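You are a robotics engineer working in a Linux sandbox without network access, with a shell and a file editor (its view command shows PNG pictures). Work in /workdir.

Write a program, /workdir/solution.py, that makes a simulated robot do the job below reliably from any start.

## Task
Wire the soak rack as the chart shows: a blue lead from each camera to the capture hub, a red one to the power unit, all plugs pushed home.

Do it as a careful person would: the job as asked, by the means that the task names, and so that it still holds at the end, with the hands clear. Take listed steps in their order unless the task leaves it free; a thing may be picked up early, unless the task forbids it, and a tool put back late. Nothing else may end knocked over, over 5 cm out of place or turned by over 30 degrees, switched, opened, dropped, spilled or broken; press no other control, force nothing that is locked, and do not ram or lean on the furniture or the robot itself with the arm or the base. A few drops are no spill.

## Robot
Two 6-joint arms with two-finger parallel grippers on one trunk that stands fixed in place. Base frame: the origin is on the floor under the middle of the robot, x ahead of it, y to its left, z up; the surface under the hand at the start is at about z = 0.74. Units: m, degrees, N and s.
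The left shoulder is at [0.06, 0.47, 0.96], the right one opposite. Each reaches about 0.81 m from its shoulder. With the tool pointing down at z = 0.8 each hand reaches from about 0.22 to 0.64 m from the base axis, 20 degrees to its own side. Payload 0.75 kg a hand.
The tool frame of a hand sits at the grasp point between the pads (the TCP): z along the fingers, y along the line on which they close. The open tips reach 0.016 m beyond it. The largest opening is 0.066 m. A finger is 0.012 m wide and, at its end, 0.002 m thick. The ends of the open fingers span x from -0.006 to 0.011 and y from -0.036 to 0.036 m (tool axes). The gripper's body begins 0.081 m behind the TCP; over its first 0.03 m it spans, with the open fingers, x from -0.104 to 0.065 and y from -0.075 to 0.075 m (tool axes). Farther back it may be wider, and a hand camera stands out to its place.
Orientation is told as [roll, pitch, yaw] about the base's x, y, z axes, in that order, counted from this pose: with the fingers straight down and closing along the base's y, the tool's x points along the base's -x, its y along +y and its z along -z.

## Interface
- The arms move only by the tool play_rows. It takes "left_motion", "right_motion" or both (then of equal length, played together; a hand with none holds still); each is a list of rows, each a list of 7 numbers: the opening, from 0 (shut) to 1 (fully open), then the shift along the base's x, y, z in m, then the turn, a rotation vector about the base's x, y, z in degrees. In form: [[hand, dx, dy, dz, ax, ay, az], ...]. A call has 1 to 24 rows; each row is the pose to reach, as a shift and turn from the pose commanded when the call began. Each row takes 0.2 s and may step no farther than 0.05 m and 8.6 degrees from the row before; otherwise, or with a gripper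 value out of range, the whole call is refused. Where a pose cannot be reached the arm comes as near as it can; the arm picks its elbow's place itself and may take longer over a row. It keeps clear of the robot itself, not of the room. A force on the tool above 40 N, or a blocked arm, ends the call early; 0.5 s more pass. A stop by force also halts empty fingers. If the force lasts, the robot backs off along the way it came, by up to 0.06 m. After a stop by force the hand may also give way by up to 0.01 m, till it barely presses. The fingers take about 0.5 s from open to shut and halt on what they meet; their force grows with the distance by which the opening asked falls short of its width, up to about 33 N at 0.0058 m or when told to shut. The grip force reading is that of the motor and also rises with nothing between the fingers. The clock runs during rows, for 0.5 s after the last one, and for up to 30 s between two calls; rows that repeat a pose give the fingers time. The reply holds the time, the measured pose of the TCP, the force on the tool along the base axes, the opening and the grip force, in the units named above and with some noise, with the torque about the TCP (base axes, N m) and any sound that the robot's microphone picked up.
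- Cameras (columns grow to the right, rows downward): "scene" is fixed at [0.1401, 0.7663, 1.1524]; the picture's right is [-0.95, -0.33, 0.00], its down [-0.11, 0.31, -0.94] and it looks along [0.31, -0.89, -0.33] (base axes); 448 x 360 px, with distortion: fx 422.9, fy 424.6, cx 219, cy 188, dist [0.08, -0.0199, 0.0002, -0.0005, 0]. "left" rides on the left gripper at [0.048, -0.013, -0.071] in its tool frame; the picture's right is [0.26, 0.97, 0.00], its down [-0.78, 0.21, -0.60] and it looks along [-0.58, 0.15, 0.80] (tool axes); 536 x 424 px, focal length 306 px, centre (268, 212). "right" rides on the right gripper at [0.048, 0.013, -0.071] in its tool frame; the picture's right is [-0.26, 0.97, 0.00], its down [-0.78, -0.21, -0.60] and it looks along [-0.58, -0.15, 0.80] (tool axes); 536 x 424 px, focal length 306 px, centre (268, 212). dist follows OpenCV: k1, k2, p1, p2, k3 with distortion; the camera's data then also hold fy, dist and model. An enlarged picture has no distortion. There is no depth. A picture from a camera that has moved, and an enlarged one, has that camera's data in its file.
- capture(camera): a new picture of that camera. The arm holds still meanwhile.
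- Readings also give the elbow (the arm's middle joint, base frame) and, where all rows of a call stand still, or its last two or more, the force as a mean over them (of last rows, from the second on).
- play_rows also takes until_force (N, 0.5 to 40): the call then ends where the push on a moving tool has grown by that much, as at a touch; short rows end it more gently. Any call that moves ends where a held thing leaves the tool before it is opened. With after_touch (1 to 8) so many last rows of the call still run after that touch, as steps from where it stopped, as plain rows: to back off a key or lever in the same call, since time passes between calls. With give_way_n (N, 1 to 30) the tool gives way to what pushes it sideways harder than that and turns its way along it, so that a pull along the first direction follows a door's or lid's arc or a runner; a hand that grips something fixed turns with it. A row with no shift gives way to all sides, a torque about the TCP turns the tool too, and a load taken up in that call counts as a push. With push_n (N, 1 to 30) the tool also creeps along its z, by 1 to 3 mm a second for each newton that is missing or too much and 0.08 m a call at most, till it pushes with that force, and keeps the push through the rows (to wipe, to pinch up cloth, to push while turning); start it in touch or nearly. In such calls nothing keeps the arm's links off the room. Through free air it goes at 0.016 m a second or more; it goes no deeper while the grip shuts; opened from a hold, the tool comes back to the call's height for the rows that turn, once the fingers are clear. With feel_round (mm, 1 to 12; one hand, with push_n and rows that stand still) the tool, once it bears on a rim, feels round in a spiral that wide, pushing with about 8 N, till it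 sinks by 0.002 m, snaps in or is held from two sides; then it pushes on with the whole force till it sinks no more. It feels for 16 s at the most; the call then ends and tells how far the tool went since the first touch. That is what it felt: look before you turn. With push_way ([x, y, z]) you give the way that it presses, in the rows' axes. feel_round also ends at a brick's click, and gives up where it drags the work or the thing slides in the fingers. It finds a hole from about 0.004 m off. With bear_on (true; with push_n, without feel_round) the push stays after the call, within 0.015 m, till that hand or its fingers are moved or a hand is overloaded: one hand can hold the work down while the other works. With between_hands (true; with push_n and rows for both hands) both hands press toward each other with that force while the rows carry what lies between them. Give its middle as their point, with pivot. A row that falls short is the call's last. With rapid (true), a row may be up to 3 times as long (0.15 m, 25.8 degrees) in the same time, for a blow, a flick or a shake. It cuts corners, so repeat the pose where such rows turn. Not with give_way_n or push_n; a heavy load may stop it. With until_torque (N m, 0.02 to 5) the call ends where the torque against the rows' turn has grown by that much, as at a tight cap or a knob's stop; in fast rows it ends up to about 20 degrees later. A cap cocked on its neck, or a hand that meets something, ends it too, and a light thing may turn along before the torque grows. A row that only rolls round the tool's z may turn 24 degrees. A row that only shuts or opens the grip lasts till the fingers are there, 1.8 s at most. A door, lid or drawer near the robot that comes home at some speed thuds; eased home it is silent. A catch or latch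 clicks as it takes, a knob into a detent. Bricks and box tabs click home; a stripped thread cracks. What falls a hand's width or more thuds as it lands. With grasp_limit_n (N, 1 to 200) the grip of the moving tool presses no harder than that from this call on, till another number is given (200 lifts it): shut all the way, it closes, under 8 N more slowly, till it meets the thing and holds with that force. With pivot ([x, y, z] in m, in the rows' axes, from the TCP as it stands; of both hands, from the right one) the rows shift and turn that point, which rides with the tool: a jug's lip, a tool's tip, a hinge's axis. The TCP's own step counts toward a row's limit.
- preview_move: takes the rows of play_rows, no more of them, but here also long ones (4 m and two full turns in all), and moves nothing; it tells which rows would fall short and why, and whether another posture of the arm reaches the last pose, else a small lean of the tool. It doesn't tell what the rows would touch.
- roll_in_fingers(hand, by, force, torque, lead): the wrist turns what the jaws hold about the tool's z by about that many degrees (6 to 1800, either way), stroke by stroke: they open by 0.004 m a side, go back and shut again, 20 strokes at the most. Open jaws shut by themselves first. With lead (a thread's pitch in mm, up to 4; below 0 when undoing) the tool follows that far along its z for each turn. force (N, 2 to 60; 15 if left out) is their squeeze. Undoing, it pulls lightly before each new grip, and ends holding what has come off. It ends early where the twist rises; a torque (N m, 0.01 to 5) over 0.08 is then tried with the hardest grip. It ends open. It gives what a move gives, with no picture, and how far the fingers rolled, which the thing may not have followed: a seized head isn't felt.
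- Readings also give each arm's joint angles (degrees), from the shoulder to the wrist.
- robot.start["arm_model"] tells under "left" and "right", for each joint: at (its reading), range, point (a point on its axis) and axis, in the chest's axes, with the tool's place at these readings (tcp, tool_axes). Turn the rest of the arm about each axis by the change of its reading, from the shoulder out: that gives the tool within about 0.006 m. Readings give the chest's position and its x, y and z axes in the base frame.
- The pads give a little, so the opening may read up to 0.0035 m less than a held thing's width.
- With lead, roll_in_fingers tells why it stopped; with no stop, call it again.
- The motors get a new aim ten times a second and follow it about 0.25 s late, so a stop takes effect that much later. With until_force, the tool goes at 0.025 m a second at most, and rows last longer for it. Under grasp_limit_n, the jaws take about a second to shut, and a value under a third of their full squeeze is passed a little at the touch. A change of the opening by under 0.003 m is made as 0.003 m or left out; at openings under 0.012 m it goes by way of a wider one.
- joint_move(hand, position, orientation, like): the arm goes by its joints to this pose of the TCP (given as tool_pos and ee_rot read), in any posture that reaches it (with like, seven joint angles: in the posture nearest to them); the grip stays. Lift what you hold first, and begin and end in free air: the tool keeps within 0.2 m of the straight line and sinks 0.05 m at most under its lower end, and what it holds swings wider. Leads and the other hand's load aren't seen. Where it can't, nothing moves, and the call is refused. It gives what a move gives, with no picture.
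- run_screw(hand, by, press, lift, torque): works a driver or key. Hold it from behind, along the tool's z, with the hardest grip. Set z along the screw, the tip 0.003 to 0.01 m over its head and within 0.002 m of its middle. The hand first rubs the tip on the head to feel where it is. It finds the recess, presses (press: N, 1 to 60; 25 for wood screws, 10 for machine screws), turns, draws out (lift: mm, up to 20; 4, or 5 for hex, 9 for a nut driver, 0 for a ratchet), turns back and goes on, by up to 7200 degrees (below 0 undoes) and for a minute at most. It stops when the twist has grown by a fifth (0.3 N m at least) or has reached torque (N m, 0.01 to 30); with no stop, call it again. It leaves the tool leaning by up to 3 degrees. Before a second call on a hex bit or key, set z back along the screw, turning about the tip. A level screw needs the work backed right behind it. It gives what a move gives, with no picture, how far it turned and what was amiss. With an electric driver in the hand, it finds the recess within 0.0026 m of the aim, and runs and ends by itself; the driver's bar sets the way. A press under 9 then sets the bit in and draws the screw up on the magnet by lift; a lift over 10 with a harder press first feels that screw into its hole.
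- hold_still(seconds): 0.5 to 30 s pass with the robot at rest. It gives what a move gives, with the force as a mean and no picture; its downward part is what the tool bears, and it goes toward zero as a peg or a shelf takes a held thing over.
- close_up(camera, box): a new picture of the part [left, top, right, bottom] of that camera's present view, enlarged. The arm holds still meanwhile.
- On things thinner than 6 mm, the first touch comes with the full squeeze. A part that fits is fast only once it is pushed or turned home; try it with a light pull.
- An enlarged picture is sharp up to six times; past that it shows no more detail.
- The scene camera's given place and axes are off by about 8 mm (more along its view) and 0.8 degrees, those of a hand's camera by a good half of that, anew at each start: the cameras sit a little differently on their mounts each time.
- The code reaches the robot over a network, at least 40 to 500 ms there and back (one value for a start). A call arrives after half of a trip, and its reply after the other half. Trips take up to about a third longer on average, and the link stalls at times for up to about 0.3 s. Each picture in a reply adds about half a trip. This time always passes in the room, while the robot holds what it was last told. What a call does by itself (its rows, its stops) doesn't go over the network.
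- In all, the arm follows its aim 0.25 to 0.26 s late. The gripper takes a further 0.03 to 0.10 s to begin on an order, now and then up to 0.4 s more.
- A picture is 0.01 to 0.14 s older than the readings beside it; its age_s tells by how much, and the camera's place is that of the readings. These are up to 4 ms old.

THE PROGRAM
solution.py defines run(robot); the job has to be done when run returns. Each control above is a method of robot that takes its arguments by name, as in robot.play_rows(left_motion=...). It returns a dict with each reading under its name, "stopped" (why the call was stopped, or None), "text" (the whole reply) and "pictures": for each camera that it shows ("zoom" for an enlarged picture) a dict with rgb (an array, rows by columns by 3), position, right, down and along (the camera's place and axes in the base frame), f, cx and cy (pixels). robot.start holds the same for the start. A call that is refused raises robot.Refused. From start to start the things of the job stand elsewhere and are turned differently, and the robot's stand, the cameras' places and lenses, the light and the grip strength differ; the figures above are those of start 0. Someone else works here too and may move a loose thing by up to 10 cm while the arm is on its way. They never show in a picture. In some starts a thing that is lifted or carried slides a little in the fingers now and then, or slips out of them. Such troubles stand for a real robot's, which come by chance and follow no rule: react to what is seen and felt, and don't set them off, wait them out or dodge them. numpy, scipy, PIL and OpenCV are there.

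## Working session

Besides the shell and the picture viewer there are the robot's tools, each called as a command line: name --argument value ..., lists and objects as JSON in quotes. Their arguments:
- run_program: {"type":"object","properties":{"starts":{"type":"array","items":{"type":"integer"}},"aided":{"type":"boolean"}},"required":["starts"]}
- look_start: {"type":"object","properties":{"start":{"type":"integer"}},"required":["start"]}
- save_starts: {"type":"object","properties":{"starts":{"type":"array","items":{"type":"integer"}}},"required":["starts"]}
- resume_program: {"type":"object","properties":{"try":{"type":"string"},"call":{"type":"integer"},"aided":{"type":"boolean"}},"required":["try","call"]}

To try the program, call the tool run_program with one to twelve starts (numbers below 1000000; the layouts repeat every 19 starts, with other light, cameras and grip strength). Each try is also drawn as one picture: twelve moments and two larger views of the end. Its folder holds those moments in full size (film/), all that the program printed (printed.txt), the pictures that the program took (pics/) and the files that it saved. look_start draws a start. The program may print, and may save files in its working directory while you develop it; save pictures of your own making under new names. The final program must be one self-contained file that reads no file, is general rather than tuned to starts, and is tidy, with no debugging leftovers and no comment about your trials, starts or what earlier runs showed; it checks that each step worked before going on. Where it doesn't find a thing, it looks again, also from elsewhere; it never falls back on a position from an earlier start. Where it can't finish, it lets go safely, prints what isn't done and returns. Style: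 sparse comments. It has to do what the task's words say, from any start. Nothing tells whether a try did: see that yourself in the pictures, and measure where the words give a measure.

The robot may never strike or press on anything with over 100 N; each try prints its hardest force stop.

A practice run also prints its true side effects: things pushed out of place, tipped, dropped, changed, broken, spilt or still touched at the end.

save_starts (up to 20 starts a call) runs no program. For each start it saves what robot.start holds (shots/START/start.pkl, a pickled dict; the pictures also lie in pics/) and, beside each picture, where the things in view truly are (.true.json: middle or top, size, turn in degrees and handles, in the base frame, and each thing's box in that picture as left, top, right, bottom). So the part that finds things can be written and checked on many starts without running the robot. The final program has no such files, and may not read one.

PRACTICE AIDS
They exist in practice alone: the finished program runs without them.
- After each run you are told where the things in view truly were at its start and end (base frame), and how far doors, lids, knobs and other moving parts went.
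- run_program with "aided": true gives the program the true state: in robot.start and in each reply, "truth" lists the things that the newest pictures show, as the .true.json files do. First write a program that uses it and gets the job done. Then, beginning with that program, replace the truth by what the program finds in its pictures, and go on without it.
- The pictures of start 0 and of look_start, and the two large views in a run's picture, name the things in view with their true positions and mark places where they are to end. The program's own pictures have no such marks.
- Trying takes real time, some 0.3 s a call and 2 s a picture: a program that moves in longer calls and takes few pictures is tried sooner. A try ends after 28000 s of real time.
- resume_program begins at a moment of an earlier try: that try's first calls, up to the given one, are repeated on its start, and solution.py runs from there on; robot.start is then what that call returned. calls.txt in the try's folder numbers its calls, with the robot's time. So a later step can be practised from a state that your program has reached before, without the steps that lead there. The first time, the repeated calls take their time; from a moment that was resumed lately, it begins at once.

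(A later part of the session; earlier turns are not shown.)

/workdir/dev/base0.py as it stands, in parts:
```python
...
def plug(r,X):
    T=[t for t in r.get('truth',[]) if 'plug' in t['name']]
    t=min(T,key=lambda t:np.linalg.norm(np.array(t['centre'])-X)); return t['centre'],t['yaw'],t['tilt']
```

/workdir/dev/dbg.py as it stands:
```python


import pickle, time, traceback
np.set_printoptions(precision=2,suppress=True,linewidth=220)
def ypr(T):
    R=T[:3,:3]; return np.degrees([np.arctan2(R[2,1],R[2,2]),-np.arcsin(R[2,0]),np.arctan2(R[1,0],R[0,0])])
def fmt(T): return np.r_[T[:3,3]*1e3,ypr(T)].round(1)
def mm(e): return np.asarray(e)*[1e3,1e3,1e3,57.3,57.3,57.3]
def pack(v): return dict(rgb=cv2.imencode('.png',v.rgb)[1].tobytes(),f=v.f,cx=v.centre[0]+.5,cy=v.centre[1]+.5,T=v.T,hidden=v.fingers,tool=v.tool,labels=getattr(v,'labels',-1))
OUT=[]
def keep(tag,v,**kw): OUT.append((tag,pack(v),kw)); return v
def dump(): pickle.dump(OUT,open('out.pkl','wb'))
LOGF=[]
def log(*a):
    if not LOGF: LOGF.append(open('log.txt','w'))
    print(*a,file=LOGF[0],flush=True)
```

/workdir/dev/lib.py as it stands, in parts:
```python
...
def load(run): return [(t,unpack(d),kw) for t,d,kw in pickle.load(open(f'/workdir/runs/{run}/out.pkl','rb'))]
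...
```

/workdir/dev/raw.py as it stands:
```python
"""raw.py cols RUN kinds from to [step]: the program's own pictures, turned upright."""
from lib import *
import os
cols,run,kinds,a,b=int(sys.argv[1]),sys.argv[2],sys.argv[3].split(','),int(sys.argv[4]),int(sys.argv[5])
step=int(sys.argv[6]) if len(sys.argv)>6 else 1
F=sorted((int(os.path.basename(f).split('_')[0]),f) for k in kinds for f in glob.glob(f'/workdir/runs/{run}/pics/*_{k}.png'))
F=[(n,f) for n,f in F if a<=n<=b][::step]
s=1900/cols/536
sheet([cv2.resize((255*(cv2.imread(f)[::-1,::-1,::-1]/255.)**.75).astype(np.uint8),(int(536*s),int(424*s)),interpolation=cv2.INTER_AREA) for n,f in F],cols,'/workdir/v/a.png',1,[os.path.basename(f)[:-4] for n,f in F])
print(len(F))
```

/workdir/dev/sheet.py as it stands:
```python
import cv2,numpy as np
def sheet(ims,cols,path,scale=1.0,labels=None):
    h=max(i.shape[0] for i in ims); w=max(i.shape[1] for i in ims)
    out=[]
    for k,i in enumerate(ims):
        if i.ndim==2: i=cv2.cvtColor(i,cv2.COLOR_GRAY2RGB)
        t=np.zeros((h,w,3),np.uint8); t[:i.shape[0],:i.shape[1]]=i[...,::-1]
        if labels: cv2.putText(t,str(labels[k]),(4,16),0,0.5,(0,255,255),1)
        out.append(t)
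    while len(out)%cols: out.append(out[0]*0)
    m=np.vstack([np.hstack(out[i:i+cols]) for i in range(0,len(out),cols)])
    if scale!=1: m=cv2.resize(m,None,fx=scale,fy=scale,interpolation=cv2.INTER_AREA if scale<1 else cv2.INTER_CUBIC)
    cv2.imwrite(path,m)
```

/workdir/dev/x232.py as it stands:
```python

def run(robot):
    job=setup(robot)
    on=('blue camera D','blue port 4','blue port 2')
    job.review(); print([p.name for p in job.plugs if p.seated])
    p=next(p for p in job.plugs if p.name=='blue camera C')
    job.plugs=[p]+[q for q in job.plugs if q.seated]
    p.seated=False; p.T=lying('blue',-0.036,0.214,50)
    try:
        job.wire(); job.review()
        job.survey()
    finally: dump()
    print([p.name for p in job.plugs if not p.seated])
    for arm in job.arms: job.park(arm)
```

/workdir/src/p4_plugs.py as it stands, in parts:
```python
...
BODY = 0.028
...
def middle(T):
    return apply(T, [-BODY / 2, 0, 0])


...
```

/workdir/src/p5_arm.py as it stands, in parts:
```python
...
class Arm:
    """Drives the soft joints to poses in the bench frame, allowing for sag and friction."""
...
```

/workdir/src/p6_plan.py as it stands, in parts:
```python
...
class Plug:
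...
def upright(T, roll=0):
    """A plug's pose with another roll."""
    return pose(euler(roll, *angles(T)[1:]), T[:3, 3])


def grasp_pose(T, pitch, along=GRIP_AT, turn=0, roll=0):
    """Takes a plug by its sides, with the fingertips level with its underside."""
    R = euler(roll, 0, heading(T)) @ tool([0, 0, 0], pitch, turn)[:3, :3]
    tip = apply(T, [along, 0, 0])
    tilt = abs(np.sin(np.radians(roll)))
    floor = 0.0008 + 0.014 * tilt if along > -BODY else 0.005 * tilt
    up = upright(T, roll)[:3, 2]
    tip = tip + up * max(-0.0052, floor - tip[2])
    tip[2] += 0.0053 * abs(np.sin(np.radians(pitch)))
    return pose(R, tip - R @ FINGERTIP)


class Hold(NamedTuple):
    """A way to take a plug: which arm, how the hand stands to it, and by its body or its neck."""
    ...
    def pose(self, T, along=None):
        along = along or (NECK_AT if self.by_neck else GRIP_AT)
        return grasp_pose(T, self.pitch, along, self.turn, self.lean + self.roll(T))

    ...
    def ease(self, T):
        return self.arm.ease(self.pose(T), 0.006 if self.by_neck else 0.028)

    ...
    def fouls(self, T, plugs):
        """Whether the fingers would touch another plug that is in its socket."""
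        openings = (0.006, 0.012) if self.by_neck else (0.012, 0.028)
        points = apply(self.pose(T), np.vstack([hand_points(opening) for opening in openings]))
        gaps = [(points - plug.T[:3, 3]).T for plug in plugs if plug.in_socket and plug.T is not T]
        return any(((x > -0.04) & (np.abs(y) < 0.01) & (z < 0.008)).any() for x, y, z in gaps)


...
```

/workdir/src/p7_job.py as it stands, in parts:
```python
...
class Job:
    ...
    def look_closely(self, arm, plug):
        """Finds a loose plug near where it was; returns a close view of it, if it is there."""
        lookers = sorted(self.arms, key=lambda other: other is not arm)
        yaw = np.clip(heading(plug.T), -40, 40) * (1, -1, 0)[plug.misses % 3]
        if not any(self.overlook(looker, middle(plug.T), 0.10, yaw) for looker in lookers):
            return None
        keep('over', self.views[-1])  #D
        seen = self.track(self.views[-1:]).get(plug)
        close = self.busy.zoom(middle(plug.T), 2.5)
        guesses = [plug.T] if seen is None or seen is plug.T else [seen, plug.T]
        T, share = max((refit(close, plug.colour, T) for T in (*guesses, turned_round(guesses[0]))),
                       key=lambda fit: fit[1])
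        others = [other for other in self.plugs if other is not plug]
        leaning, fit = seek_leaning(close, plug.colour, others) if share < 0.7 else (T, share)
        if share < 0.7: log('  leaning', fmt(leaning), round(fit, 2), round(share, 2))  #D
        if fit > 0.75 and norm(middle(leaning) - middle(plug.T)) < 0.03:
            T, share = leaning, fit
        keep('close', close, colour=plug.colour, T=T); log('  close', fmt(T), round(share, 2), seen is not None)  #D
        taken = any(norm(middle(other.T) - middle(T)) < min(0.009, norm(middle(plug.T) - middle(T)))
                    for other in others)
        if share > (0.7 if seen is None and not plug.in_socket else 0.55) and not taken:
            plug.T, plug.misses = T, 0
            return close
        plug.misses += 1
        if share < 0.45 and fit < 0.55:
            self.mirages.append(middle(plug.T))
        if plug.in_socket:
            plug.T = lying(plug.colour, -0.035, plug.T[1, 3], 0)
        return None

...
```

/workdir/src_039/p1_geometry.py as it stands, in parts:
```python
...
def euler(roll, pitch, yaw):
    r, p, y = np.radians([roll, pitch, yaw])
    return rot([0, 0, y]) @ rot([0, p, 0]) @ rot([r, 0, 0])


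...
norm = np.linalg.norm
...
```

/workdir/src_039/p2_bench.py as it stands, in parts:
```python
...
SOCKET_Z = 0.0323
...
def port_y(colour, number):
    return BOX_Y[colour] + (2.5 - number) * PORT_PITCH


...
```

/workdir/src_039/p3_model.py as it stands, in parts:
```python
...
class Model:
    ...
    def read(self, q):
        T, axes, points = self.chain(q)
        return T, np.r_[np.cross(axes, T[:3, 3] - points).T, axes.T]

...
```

View /workdir/v/a.png

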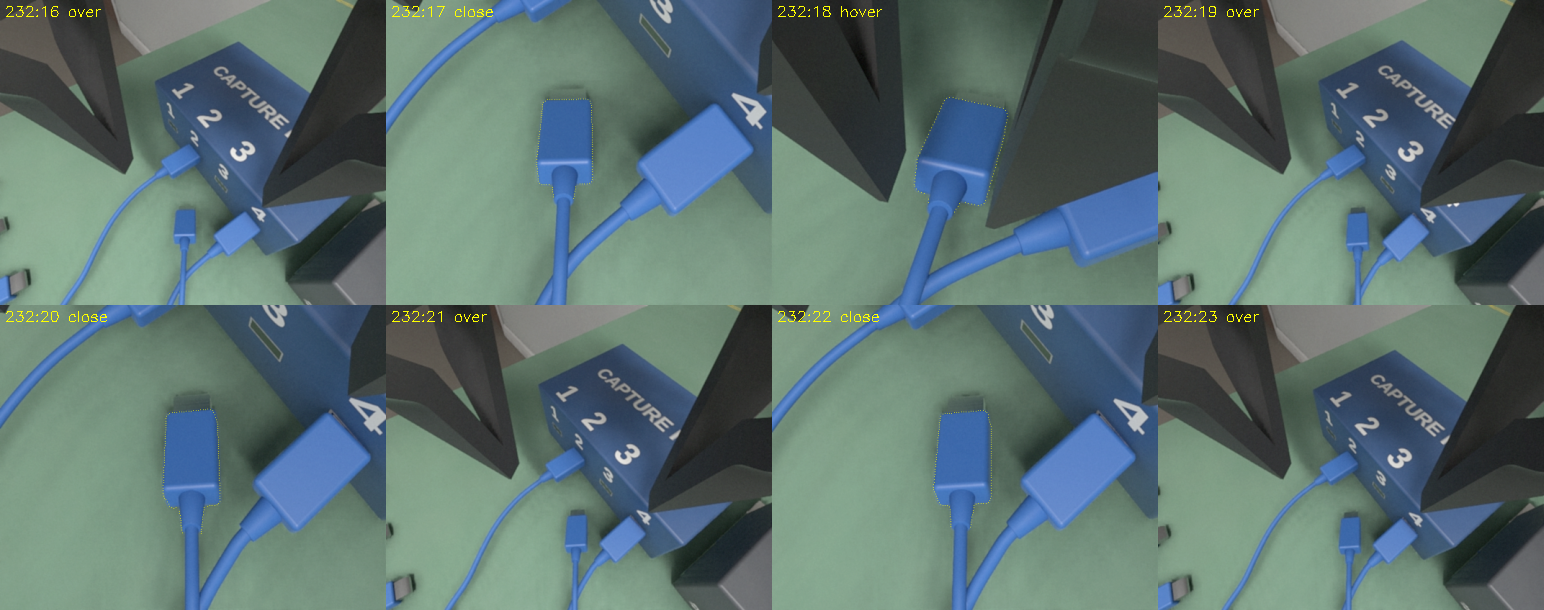

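```bash
cd /workdir/dev; cat > t60.py <<'EOF'
from lib import *
class R: pass
r=R(); r.start=pickle.load(open('/workdir/shots/232/start.pkl','rb'))
arms=[Arm(r,s) for s in ('left','right')]
for a in arms: a.model.bench=pose(None,[-0.533,-0.09,-0.74])
plugs=[]
for y in [port_y('blue',n) for n in (2,4)]:
    p=Plug('blue',pose(None,[0,y,SOCKET_Z])); p.seated=True; plugs.append(p)
for T in (pose(euler(0,34,56),[-0.0311,0.2268,0.0048]),pose(euler(-9,22,53),[-0.027,0.223,0.003])):
  p=Plug('blue',T); print()
  for neck in (False,True):
    for turn in (0,-20,-35,-50):
      print(neck,turn,[(pitch,round(Hold(arms[0],pitch,turn,0,neck).ease(p.T)),int(Hold(arms[0],pitch,turn,0,neck).fouls(p.T,plugs))) for pitch in (-40,-30,-20,-10,0,12)])
EOF
python3 t60.py
```

```text
False 0 [(-40, 27, 1), (-30, 30, 1), (-20, 32, 1), (-10, 32, 1), (0, -90, 1), (12, -90, 1)]
False -20 [(-40, 19, 1), (-30, 26, 1), (-20, 34, 1), (-10, 34, 1), (0, -90, 1), (12, -90, 1)]
False -35 [(-40, 6, 1), (-30, 16, 1), (-20, 28, 1), (-10, 35, 1), (0, 31, 1), (12, -90, 1)]
False -50 [(-40, -6, 1), (-30, 9, 1), (-20, 23, 1), (-10, 35, 1), (0, 31, 1), (12, -90, 1)]
True 0 [(-40, 28, 1), (-30, 31, 1), (-20, 33, 1), (-10, 34, 1), (0, 33, 1), (12, 31, 0)]
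True -20 [(-40, 22, 1), (-30, 29, 1), (-20, 36, 1), (-10, 36, 1), (0, 33, 1), (12, 29, 1)]
True -35 [(-40, 9, 0), (-30, 19, 0), (-20, 30, 1), (-10, 37, 1), (0, 33, 1), (12, 27, 1)]
True -50 [(-40, -3, 0), (-30, 11, 0), (-20, 25, 0), (-10, 37, 0), (0, 33, 1), (12, -90, 1)]

False 0 [(-40, 27, 1), (-30, 29, 1), (-20, 31, 1), (-10, -90, 1), (0, -90, 1), (12, -90, 1)]
False -20 [(-40, 16, 1), (-30, 24, 1), (-20, 33, 1), (-10, 33, 1), (0, -90, 1), (12, -90, 1)]
False -35 [(-40, 3, 1), (-30, 15, 1), (-20, 26, 1), (-10, 33, 1), (0, 30, 1), (12, -90, 1)]
False -50 [(-40, -7, 1), (-30, 7, 1), (-20, 22, 1), (-10, -90, 1), (0, -90, 1), (12, -90, 1)]
True 0 [(-40, 28, 1), (-30, 30, 1), (-20, 32, 1), (-10, 33, 1), (0, 32, 1), (12, 29, 1)]
True -20 [(-40, 19, 1), (-30, 26, 1), (-20, 34, 1), (-10, 34, 1), (0, 32, 1), (12, 27, 1)]
True -35 [(-40, 6, 0), (-30, 17, 1), (-20, 28, 1), (-10, 35, 1), (0, -90, 1), (12, 26, 1)]
True -50 [(-40, -5, 0), (-30, 9, 0), (-20, 23, 0), (-10, 36, 0), (0, -90, 1), (12, -90, 1)]
```

```bash
cd /workdir; python3 - <<'EOF'
def sub(f,a,b):
    s=open(f).read(); assert s.count(a)==1,(f,a,s.count(a)); open(f,'w').write(s.replace(a,b))
sub('src/p6_plan.py','''    """Takes a plug by its sides, with the fingertips level with its underside."""''','''    """Takes a plug by its sides, with the fingertips level with its underside, or well below its neck."""''')
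sub('src/p6_plan.py','''    floor = 0.0008 + 0.014 * tilt if along > -BODY else 0.005 * tilt
    up = upright(T, roll)[:3, 2]
    tip = tip + up * max(-0.0052, floor - tip[2])
''','''    depth, floor = (0.0052, 0.0008 + 0.014 * tilt) if along > -BODY else (0.015, 0.005 * tilt)
    tip = tip + upright(T, roll)[:3, 2] * max(-depth, floor - tip[2])
''')
EOF
./mk.sh dev/dbg.py dev/res_head.py dev/x232.py; cd dev; python3 t60.py | grep 'True 0'
```

```text
True 0 [(-40, 27, 0), (-30, 30, 1), (-20, 32, 1), (-10, 33, 1), (0, 32, 1), (12, 30, 1)]
True 0 [(-40, 26, 1), (-30, 29, 1), (-20, 31, 1), (-10, 32, 1), (0, 31, 1), (12, -90, 1)]
```

resume_program --try "041_start232" --call 826

```text
start 232: the program ran to its end; ended at 1790 s after 272 calls; force stops 0; side effects: none; picture: runs/046_start232/film.png
truly, at the start (base frame, m): data lead middle [0.365, 0.395, 0.744]; data plug middle [0.477, 0.441, 0.745], turned -81.0 degrees; data plug middle [0.477, 0.392, 0.745], turned -77.0 degrees; data lead middle [0.354, 0.372, 0.743]; data plug middle [0.467, 0.347, 0.745], turned -112.0 degrees; data plug middle [0.448, 0.304, 0.745], turned -114.0 degrees; data lead middle [0.308, 0.222, 0.743]; data plug middle [0.424, 0.242, 0.745], turned -91.0 degrees; data plug middle [0.42, 0.196, 0.745], turned -93.0 degrees; data lead middle [0.329, 0.162, 0.743]; data plug middle [0.444, 0.152, 0.745], turned -105.0 degrees; power lead middle [0.371, 0.03, 0.742]; power plug middle [0.482, 0.065, 0.746], turned -85.0 degrees; power plug middle [0.487, 0.017, 0.746], turned -85.0 degrees; power lead middle [0.302, -0.019, 0.745]; power plug middle [0.403, -0.018, 0.747], turned 107.0 degrees
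truly, at the end (base frame, m): data lead middle [0.238, 0.408, 0.739]; data plug middle [0.351, 0.441, 0.745], turned -86.0 degrees; data plug middle [0.351, 0.396, 0.746], turned -89.0 degrees; data lead middle [0.279, 0.4, 0.744]; data plug middle [0.356, 0.347, 0.745], turned -96.0 degrees; data plug middle [0.356, 0.307, 0.745], turned -137.0 degrees; data lead middle [0.436, 0.213, 0.758]; data plug middle [0.519, 0.347, 0.772], turned -90.0 degrees; data plug middle [0.519, 0.072, 0.772], turned -90.0 degrees; data lead middle [0.432, 0.136, 0.754]; data plug middle [0.516, 0.276, 0.771], turned -81.0 degrees; data plug middle [0.519, 0.002, 0.772], turned -90.0 degrees; power lead middle [0.435, 0.04, 0.754]; power plug middle [0.519, 0.178, 0.772], turned -90.0 degrees; power plug middle [0.519, -0.099, 0.772], turned -91.0 degrees; power lead middle [0.444, -0.032, 0.762]
['blue port 2', 'blue camera D', 'blue port 4', 'red camera A', 'red port 1', 'red camera B', 'red port 3', 'red camera C', 'red port 4']
Trouble with the blue camera C: the fingers closed to 1 mm
['blue port 4']
```

```bash
cd /workdir; cat runs/039_start212/printed.txt; cd dev; python3 raw.py 6 039_start212 zoom 739 975
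```

```text
Trouble with the red plug for camera B: it was not found
Trouble with the red plug for camera B: it was not found
All the plugs are home.
24
```

View /workdir/v/a.png

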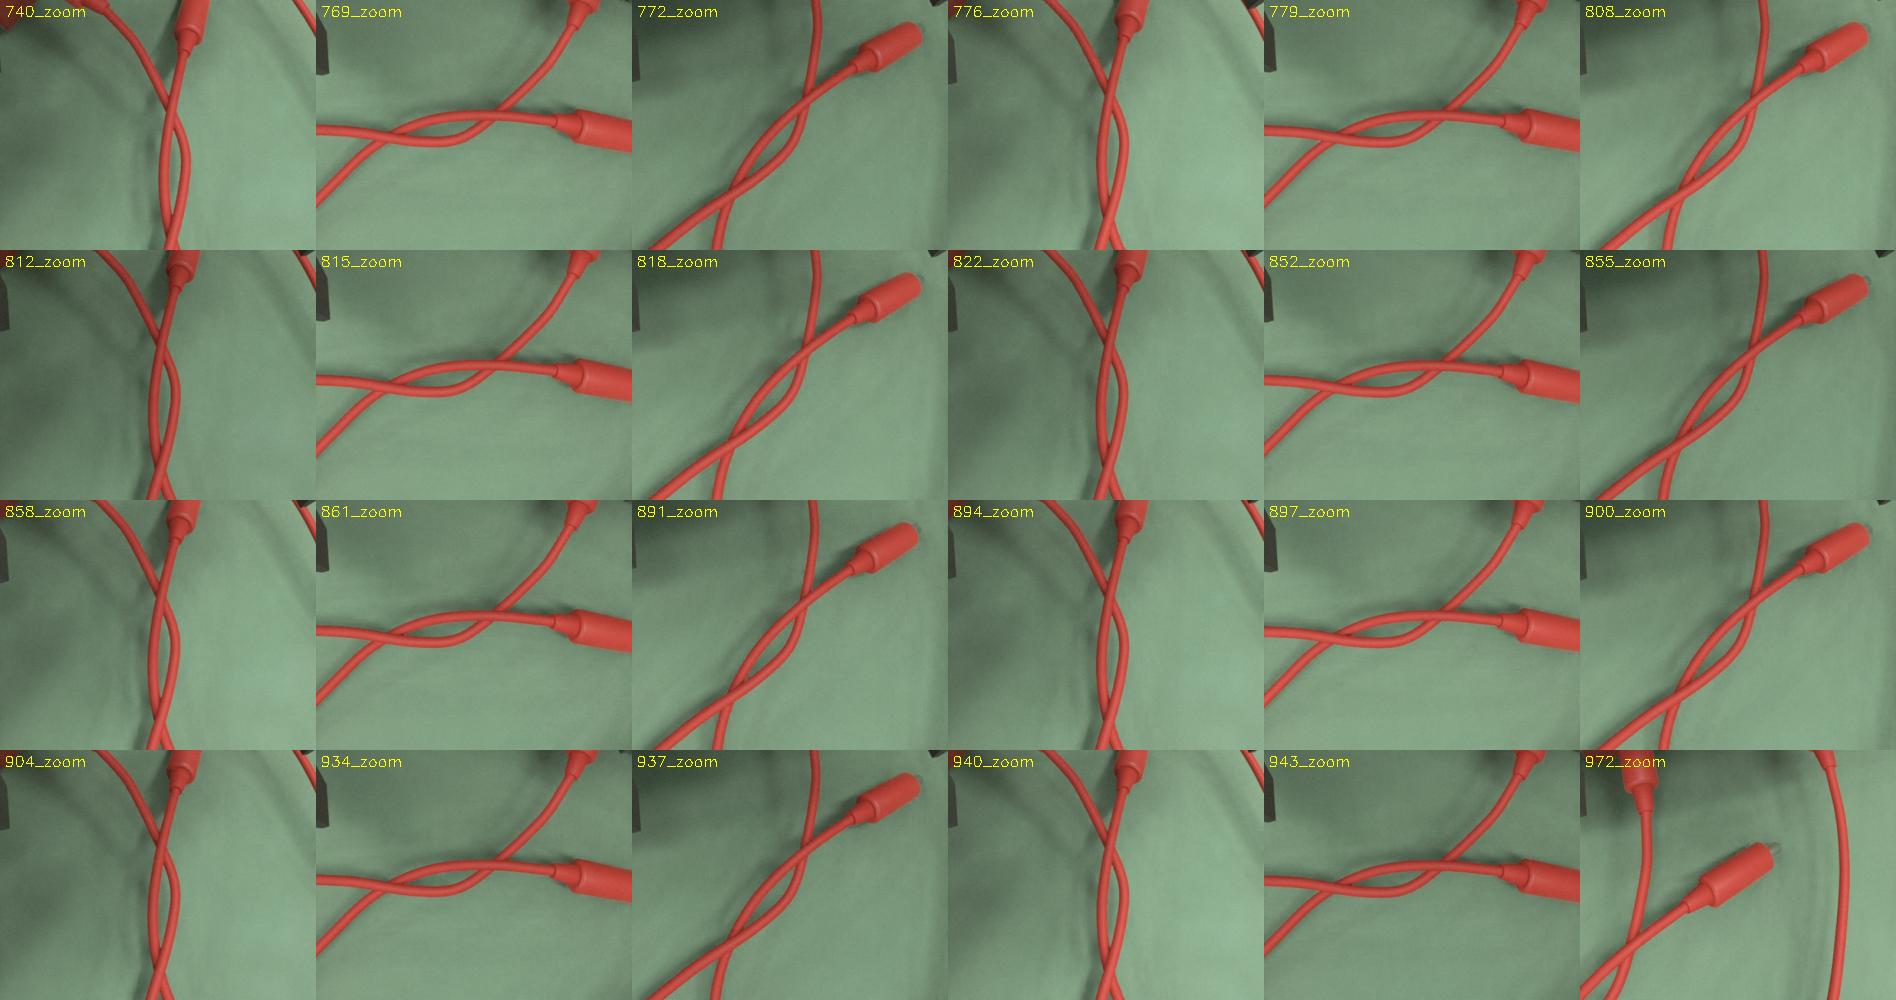

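```bash
cd /workdir; python3 - <<'EOF'
def sub(f,a,b):
    s=open(f).read(); assert s.count(a)==1,(f,a,s.count(a)); open(f,'w').write(s.replace(a,b))
f='src/p7_job.py'
sub(f,"""        if fit > 0.75 and norm(middle(leaning) - middle(plug.T)) < 0.03:
            T, share = leaning, fit
""","""        fit *= norm(middle(leaning) - middle(plug.T)) < 0.03
        if fit > 0.75:
            T, share = leaning, fit
""")
sub(f,"""        if share < 0.45 and fit < 0.55:
""","""        if share < 0.45 and fit < 0.55 or plug.misses % 3 == 0:
""")
EOF
./mk.sh dev/dbg.py; diff -r src_039 src; cp -r src src_047
```

```text
diff -r src_039/p4_plugs.py src/p4_plugs.py
258,259c258,259
<         apart = [np.abs(apply(inverse(other), middle(T)) + [BODY / 2, 0, 0]) for other, _ in kept]
<         if share > 0.5 and not any(x < 0.024 and y < 0.008 for x, y, _ in apart):
---
>         gaps = [np.abs(apply(inverse(other), middle(T)) + [BODY / 2, 0, 0]) for other, _ in kept]
>         if share > 0.5 and not any(x < 0.024 and y < 0.008 for x, y, _ in gaps):
diff -r src_039/p5_arm.py src/p5_arm.py
4c4
< TRUNK_FRONT = 0.165
---
> TRUNK_FRONT = 0.18
46a47
>         self.keep_out = TRUNK_FRONT
98c99,100
<         if apply(inverse(self.model.base()), points)[:, 0].min() < TRUNK_FRONT:
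---
>         camera_back = apply(goal, self.model.lens()[:3, 3]) - [0.03, 0, 0]
>         if apply(inverse(self.model.base()), [*points, camera_back])[:, 0].min() < self.keep_out:
121a124,125
>                 if "robot's body" in self.reply["text"]:
>                     self.keep_out = min(self.keep_out + 0.01, TRUNK_FRONT + 0.04)
diff -r src_039/p6_plan.py src/p6_plan.py
42c42
<     """Takes a plug by its sides, with the fingertips level with its underside."""
---
>     """Takes a plug by its sides, with the fingertips level with its underside, or well below its neck."""
46,48c46,47
<     floor = 0.0008 + 0.014 * tilt if along > -BODY else 0.005 * tilt
<     up = upright(T, roll)[:3, 2]
<     tip = tip + up * max(-0.0052, floor - tip[2])
---
>     depth, floor = (0.0052, 0.0008 + 0.014 * tilt) if along > -BODY else (0.015, 0.005 * tilt)
>     tip = tip + upright(T, roll)[:3, 2] * max(-depth, floor - tip[2])
87,88c86,87
<         apart = [(points - plug.T[:3, 3]).T for plug in plugs if plug.in_socket and plug.T is not T]
<         return any(((x > -0.04) & (np.abs(y) < 0.01) & (z < 0.008)).any() for x, y, z in apart)
---
>         gaps = [(points - plug.T[:3, 3]).T for plug in plugs if plug.in_socket and plug.T is not T]
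>         return any(((x > -0.04) & (np.abs(y) < 0.01) & (z < 0.008)).any() for x, y, z in gaps)
97c96,97
<     pitches = (0, 12) if by_neck and turn else (-20, -10, -30, 0, -40, 12)
---
>     pitches = (0, 12) if by_neck and turn else sorted(
>         (-20, -10, -30, 0, -40, 12, 24), key=lambda pitch: abs(pitch + 19 - angles(plug.T)[1] * (not turn)))
diff -r src_039/p7_job.py src/p7_job.py
153c153,154
<         if fit > 0.75 and norm(middle(leaning) - middle(plug.T)) < 0.03:
---
>         fit *= norm(middle(leaning) - middle(plug.T)) < 0.03
>         if fit > 0.75:
162c163
<         if share < 0.45 and fit < 0.55:
---
>         if share < 0.45 and fit < 0.55 or plug.misses % 3 == 0:
354c355,356
<         arm.go(start @ pose(None, [0, 0, -0.025]), pace=0.008)
---
>         way = max(-start[:3, 2], np.array([0, 0, 1]), key=lambda way: arm.ease(moved(start, 0.06 * way)) > 0)
>         arm.go(moved(start, 0.025 * way), pace=0.008)
356c358
<         arm.go(start @ pose(None, [0, 0, -0.06]), pace=0.015)
---
>         arm.go(moved(start, 0.06 * way), pace=0.015)
453c455,456
<                 arm.go(shifted(arm.T, x=-0.005, z=max(0, 0.09 - arm.T[2, 3])), pace=0.015)
---
>                 x, _, z = arm.T[:3, 3]
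>                 arm.go(shifted(arm.T, x=np.clip(-0.1 - x, -0.005, 0.02), z=max(0, 0.09 - z)), pace=0.015)
```

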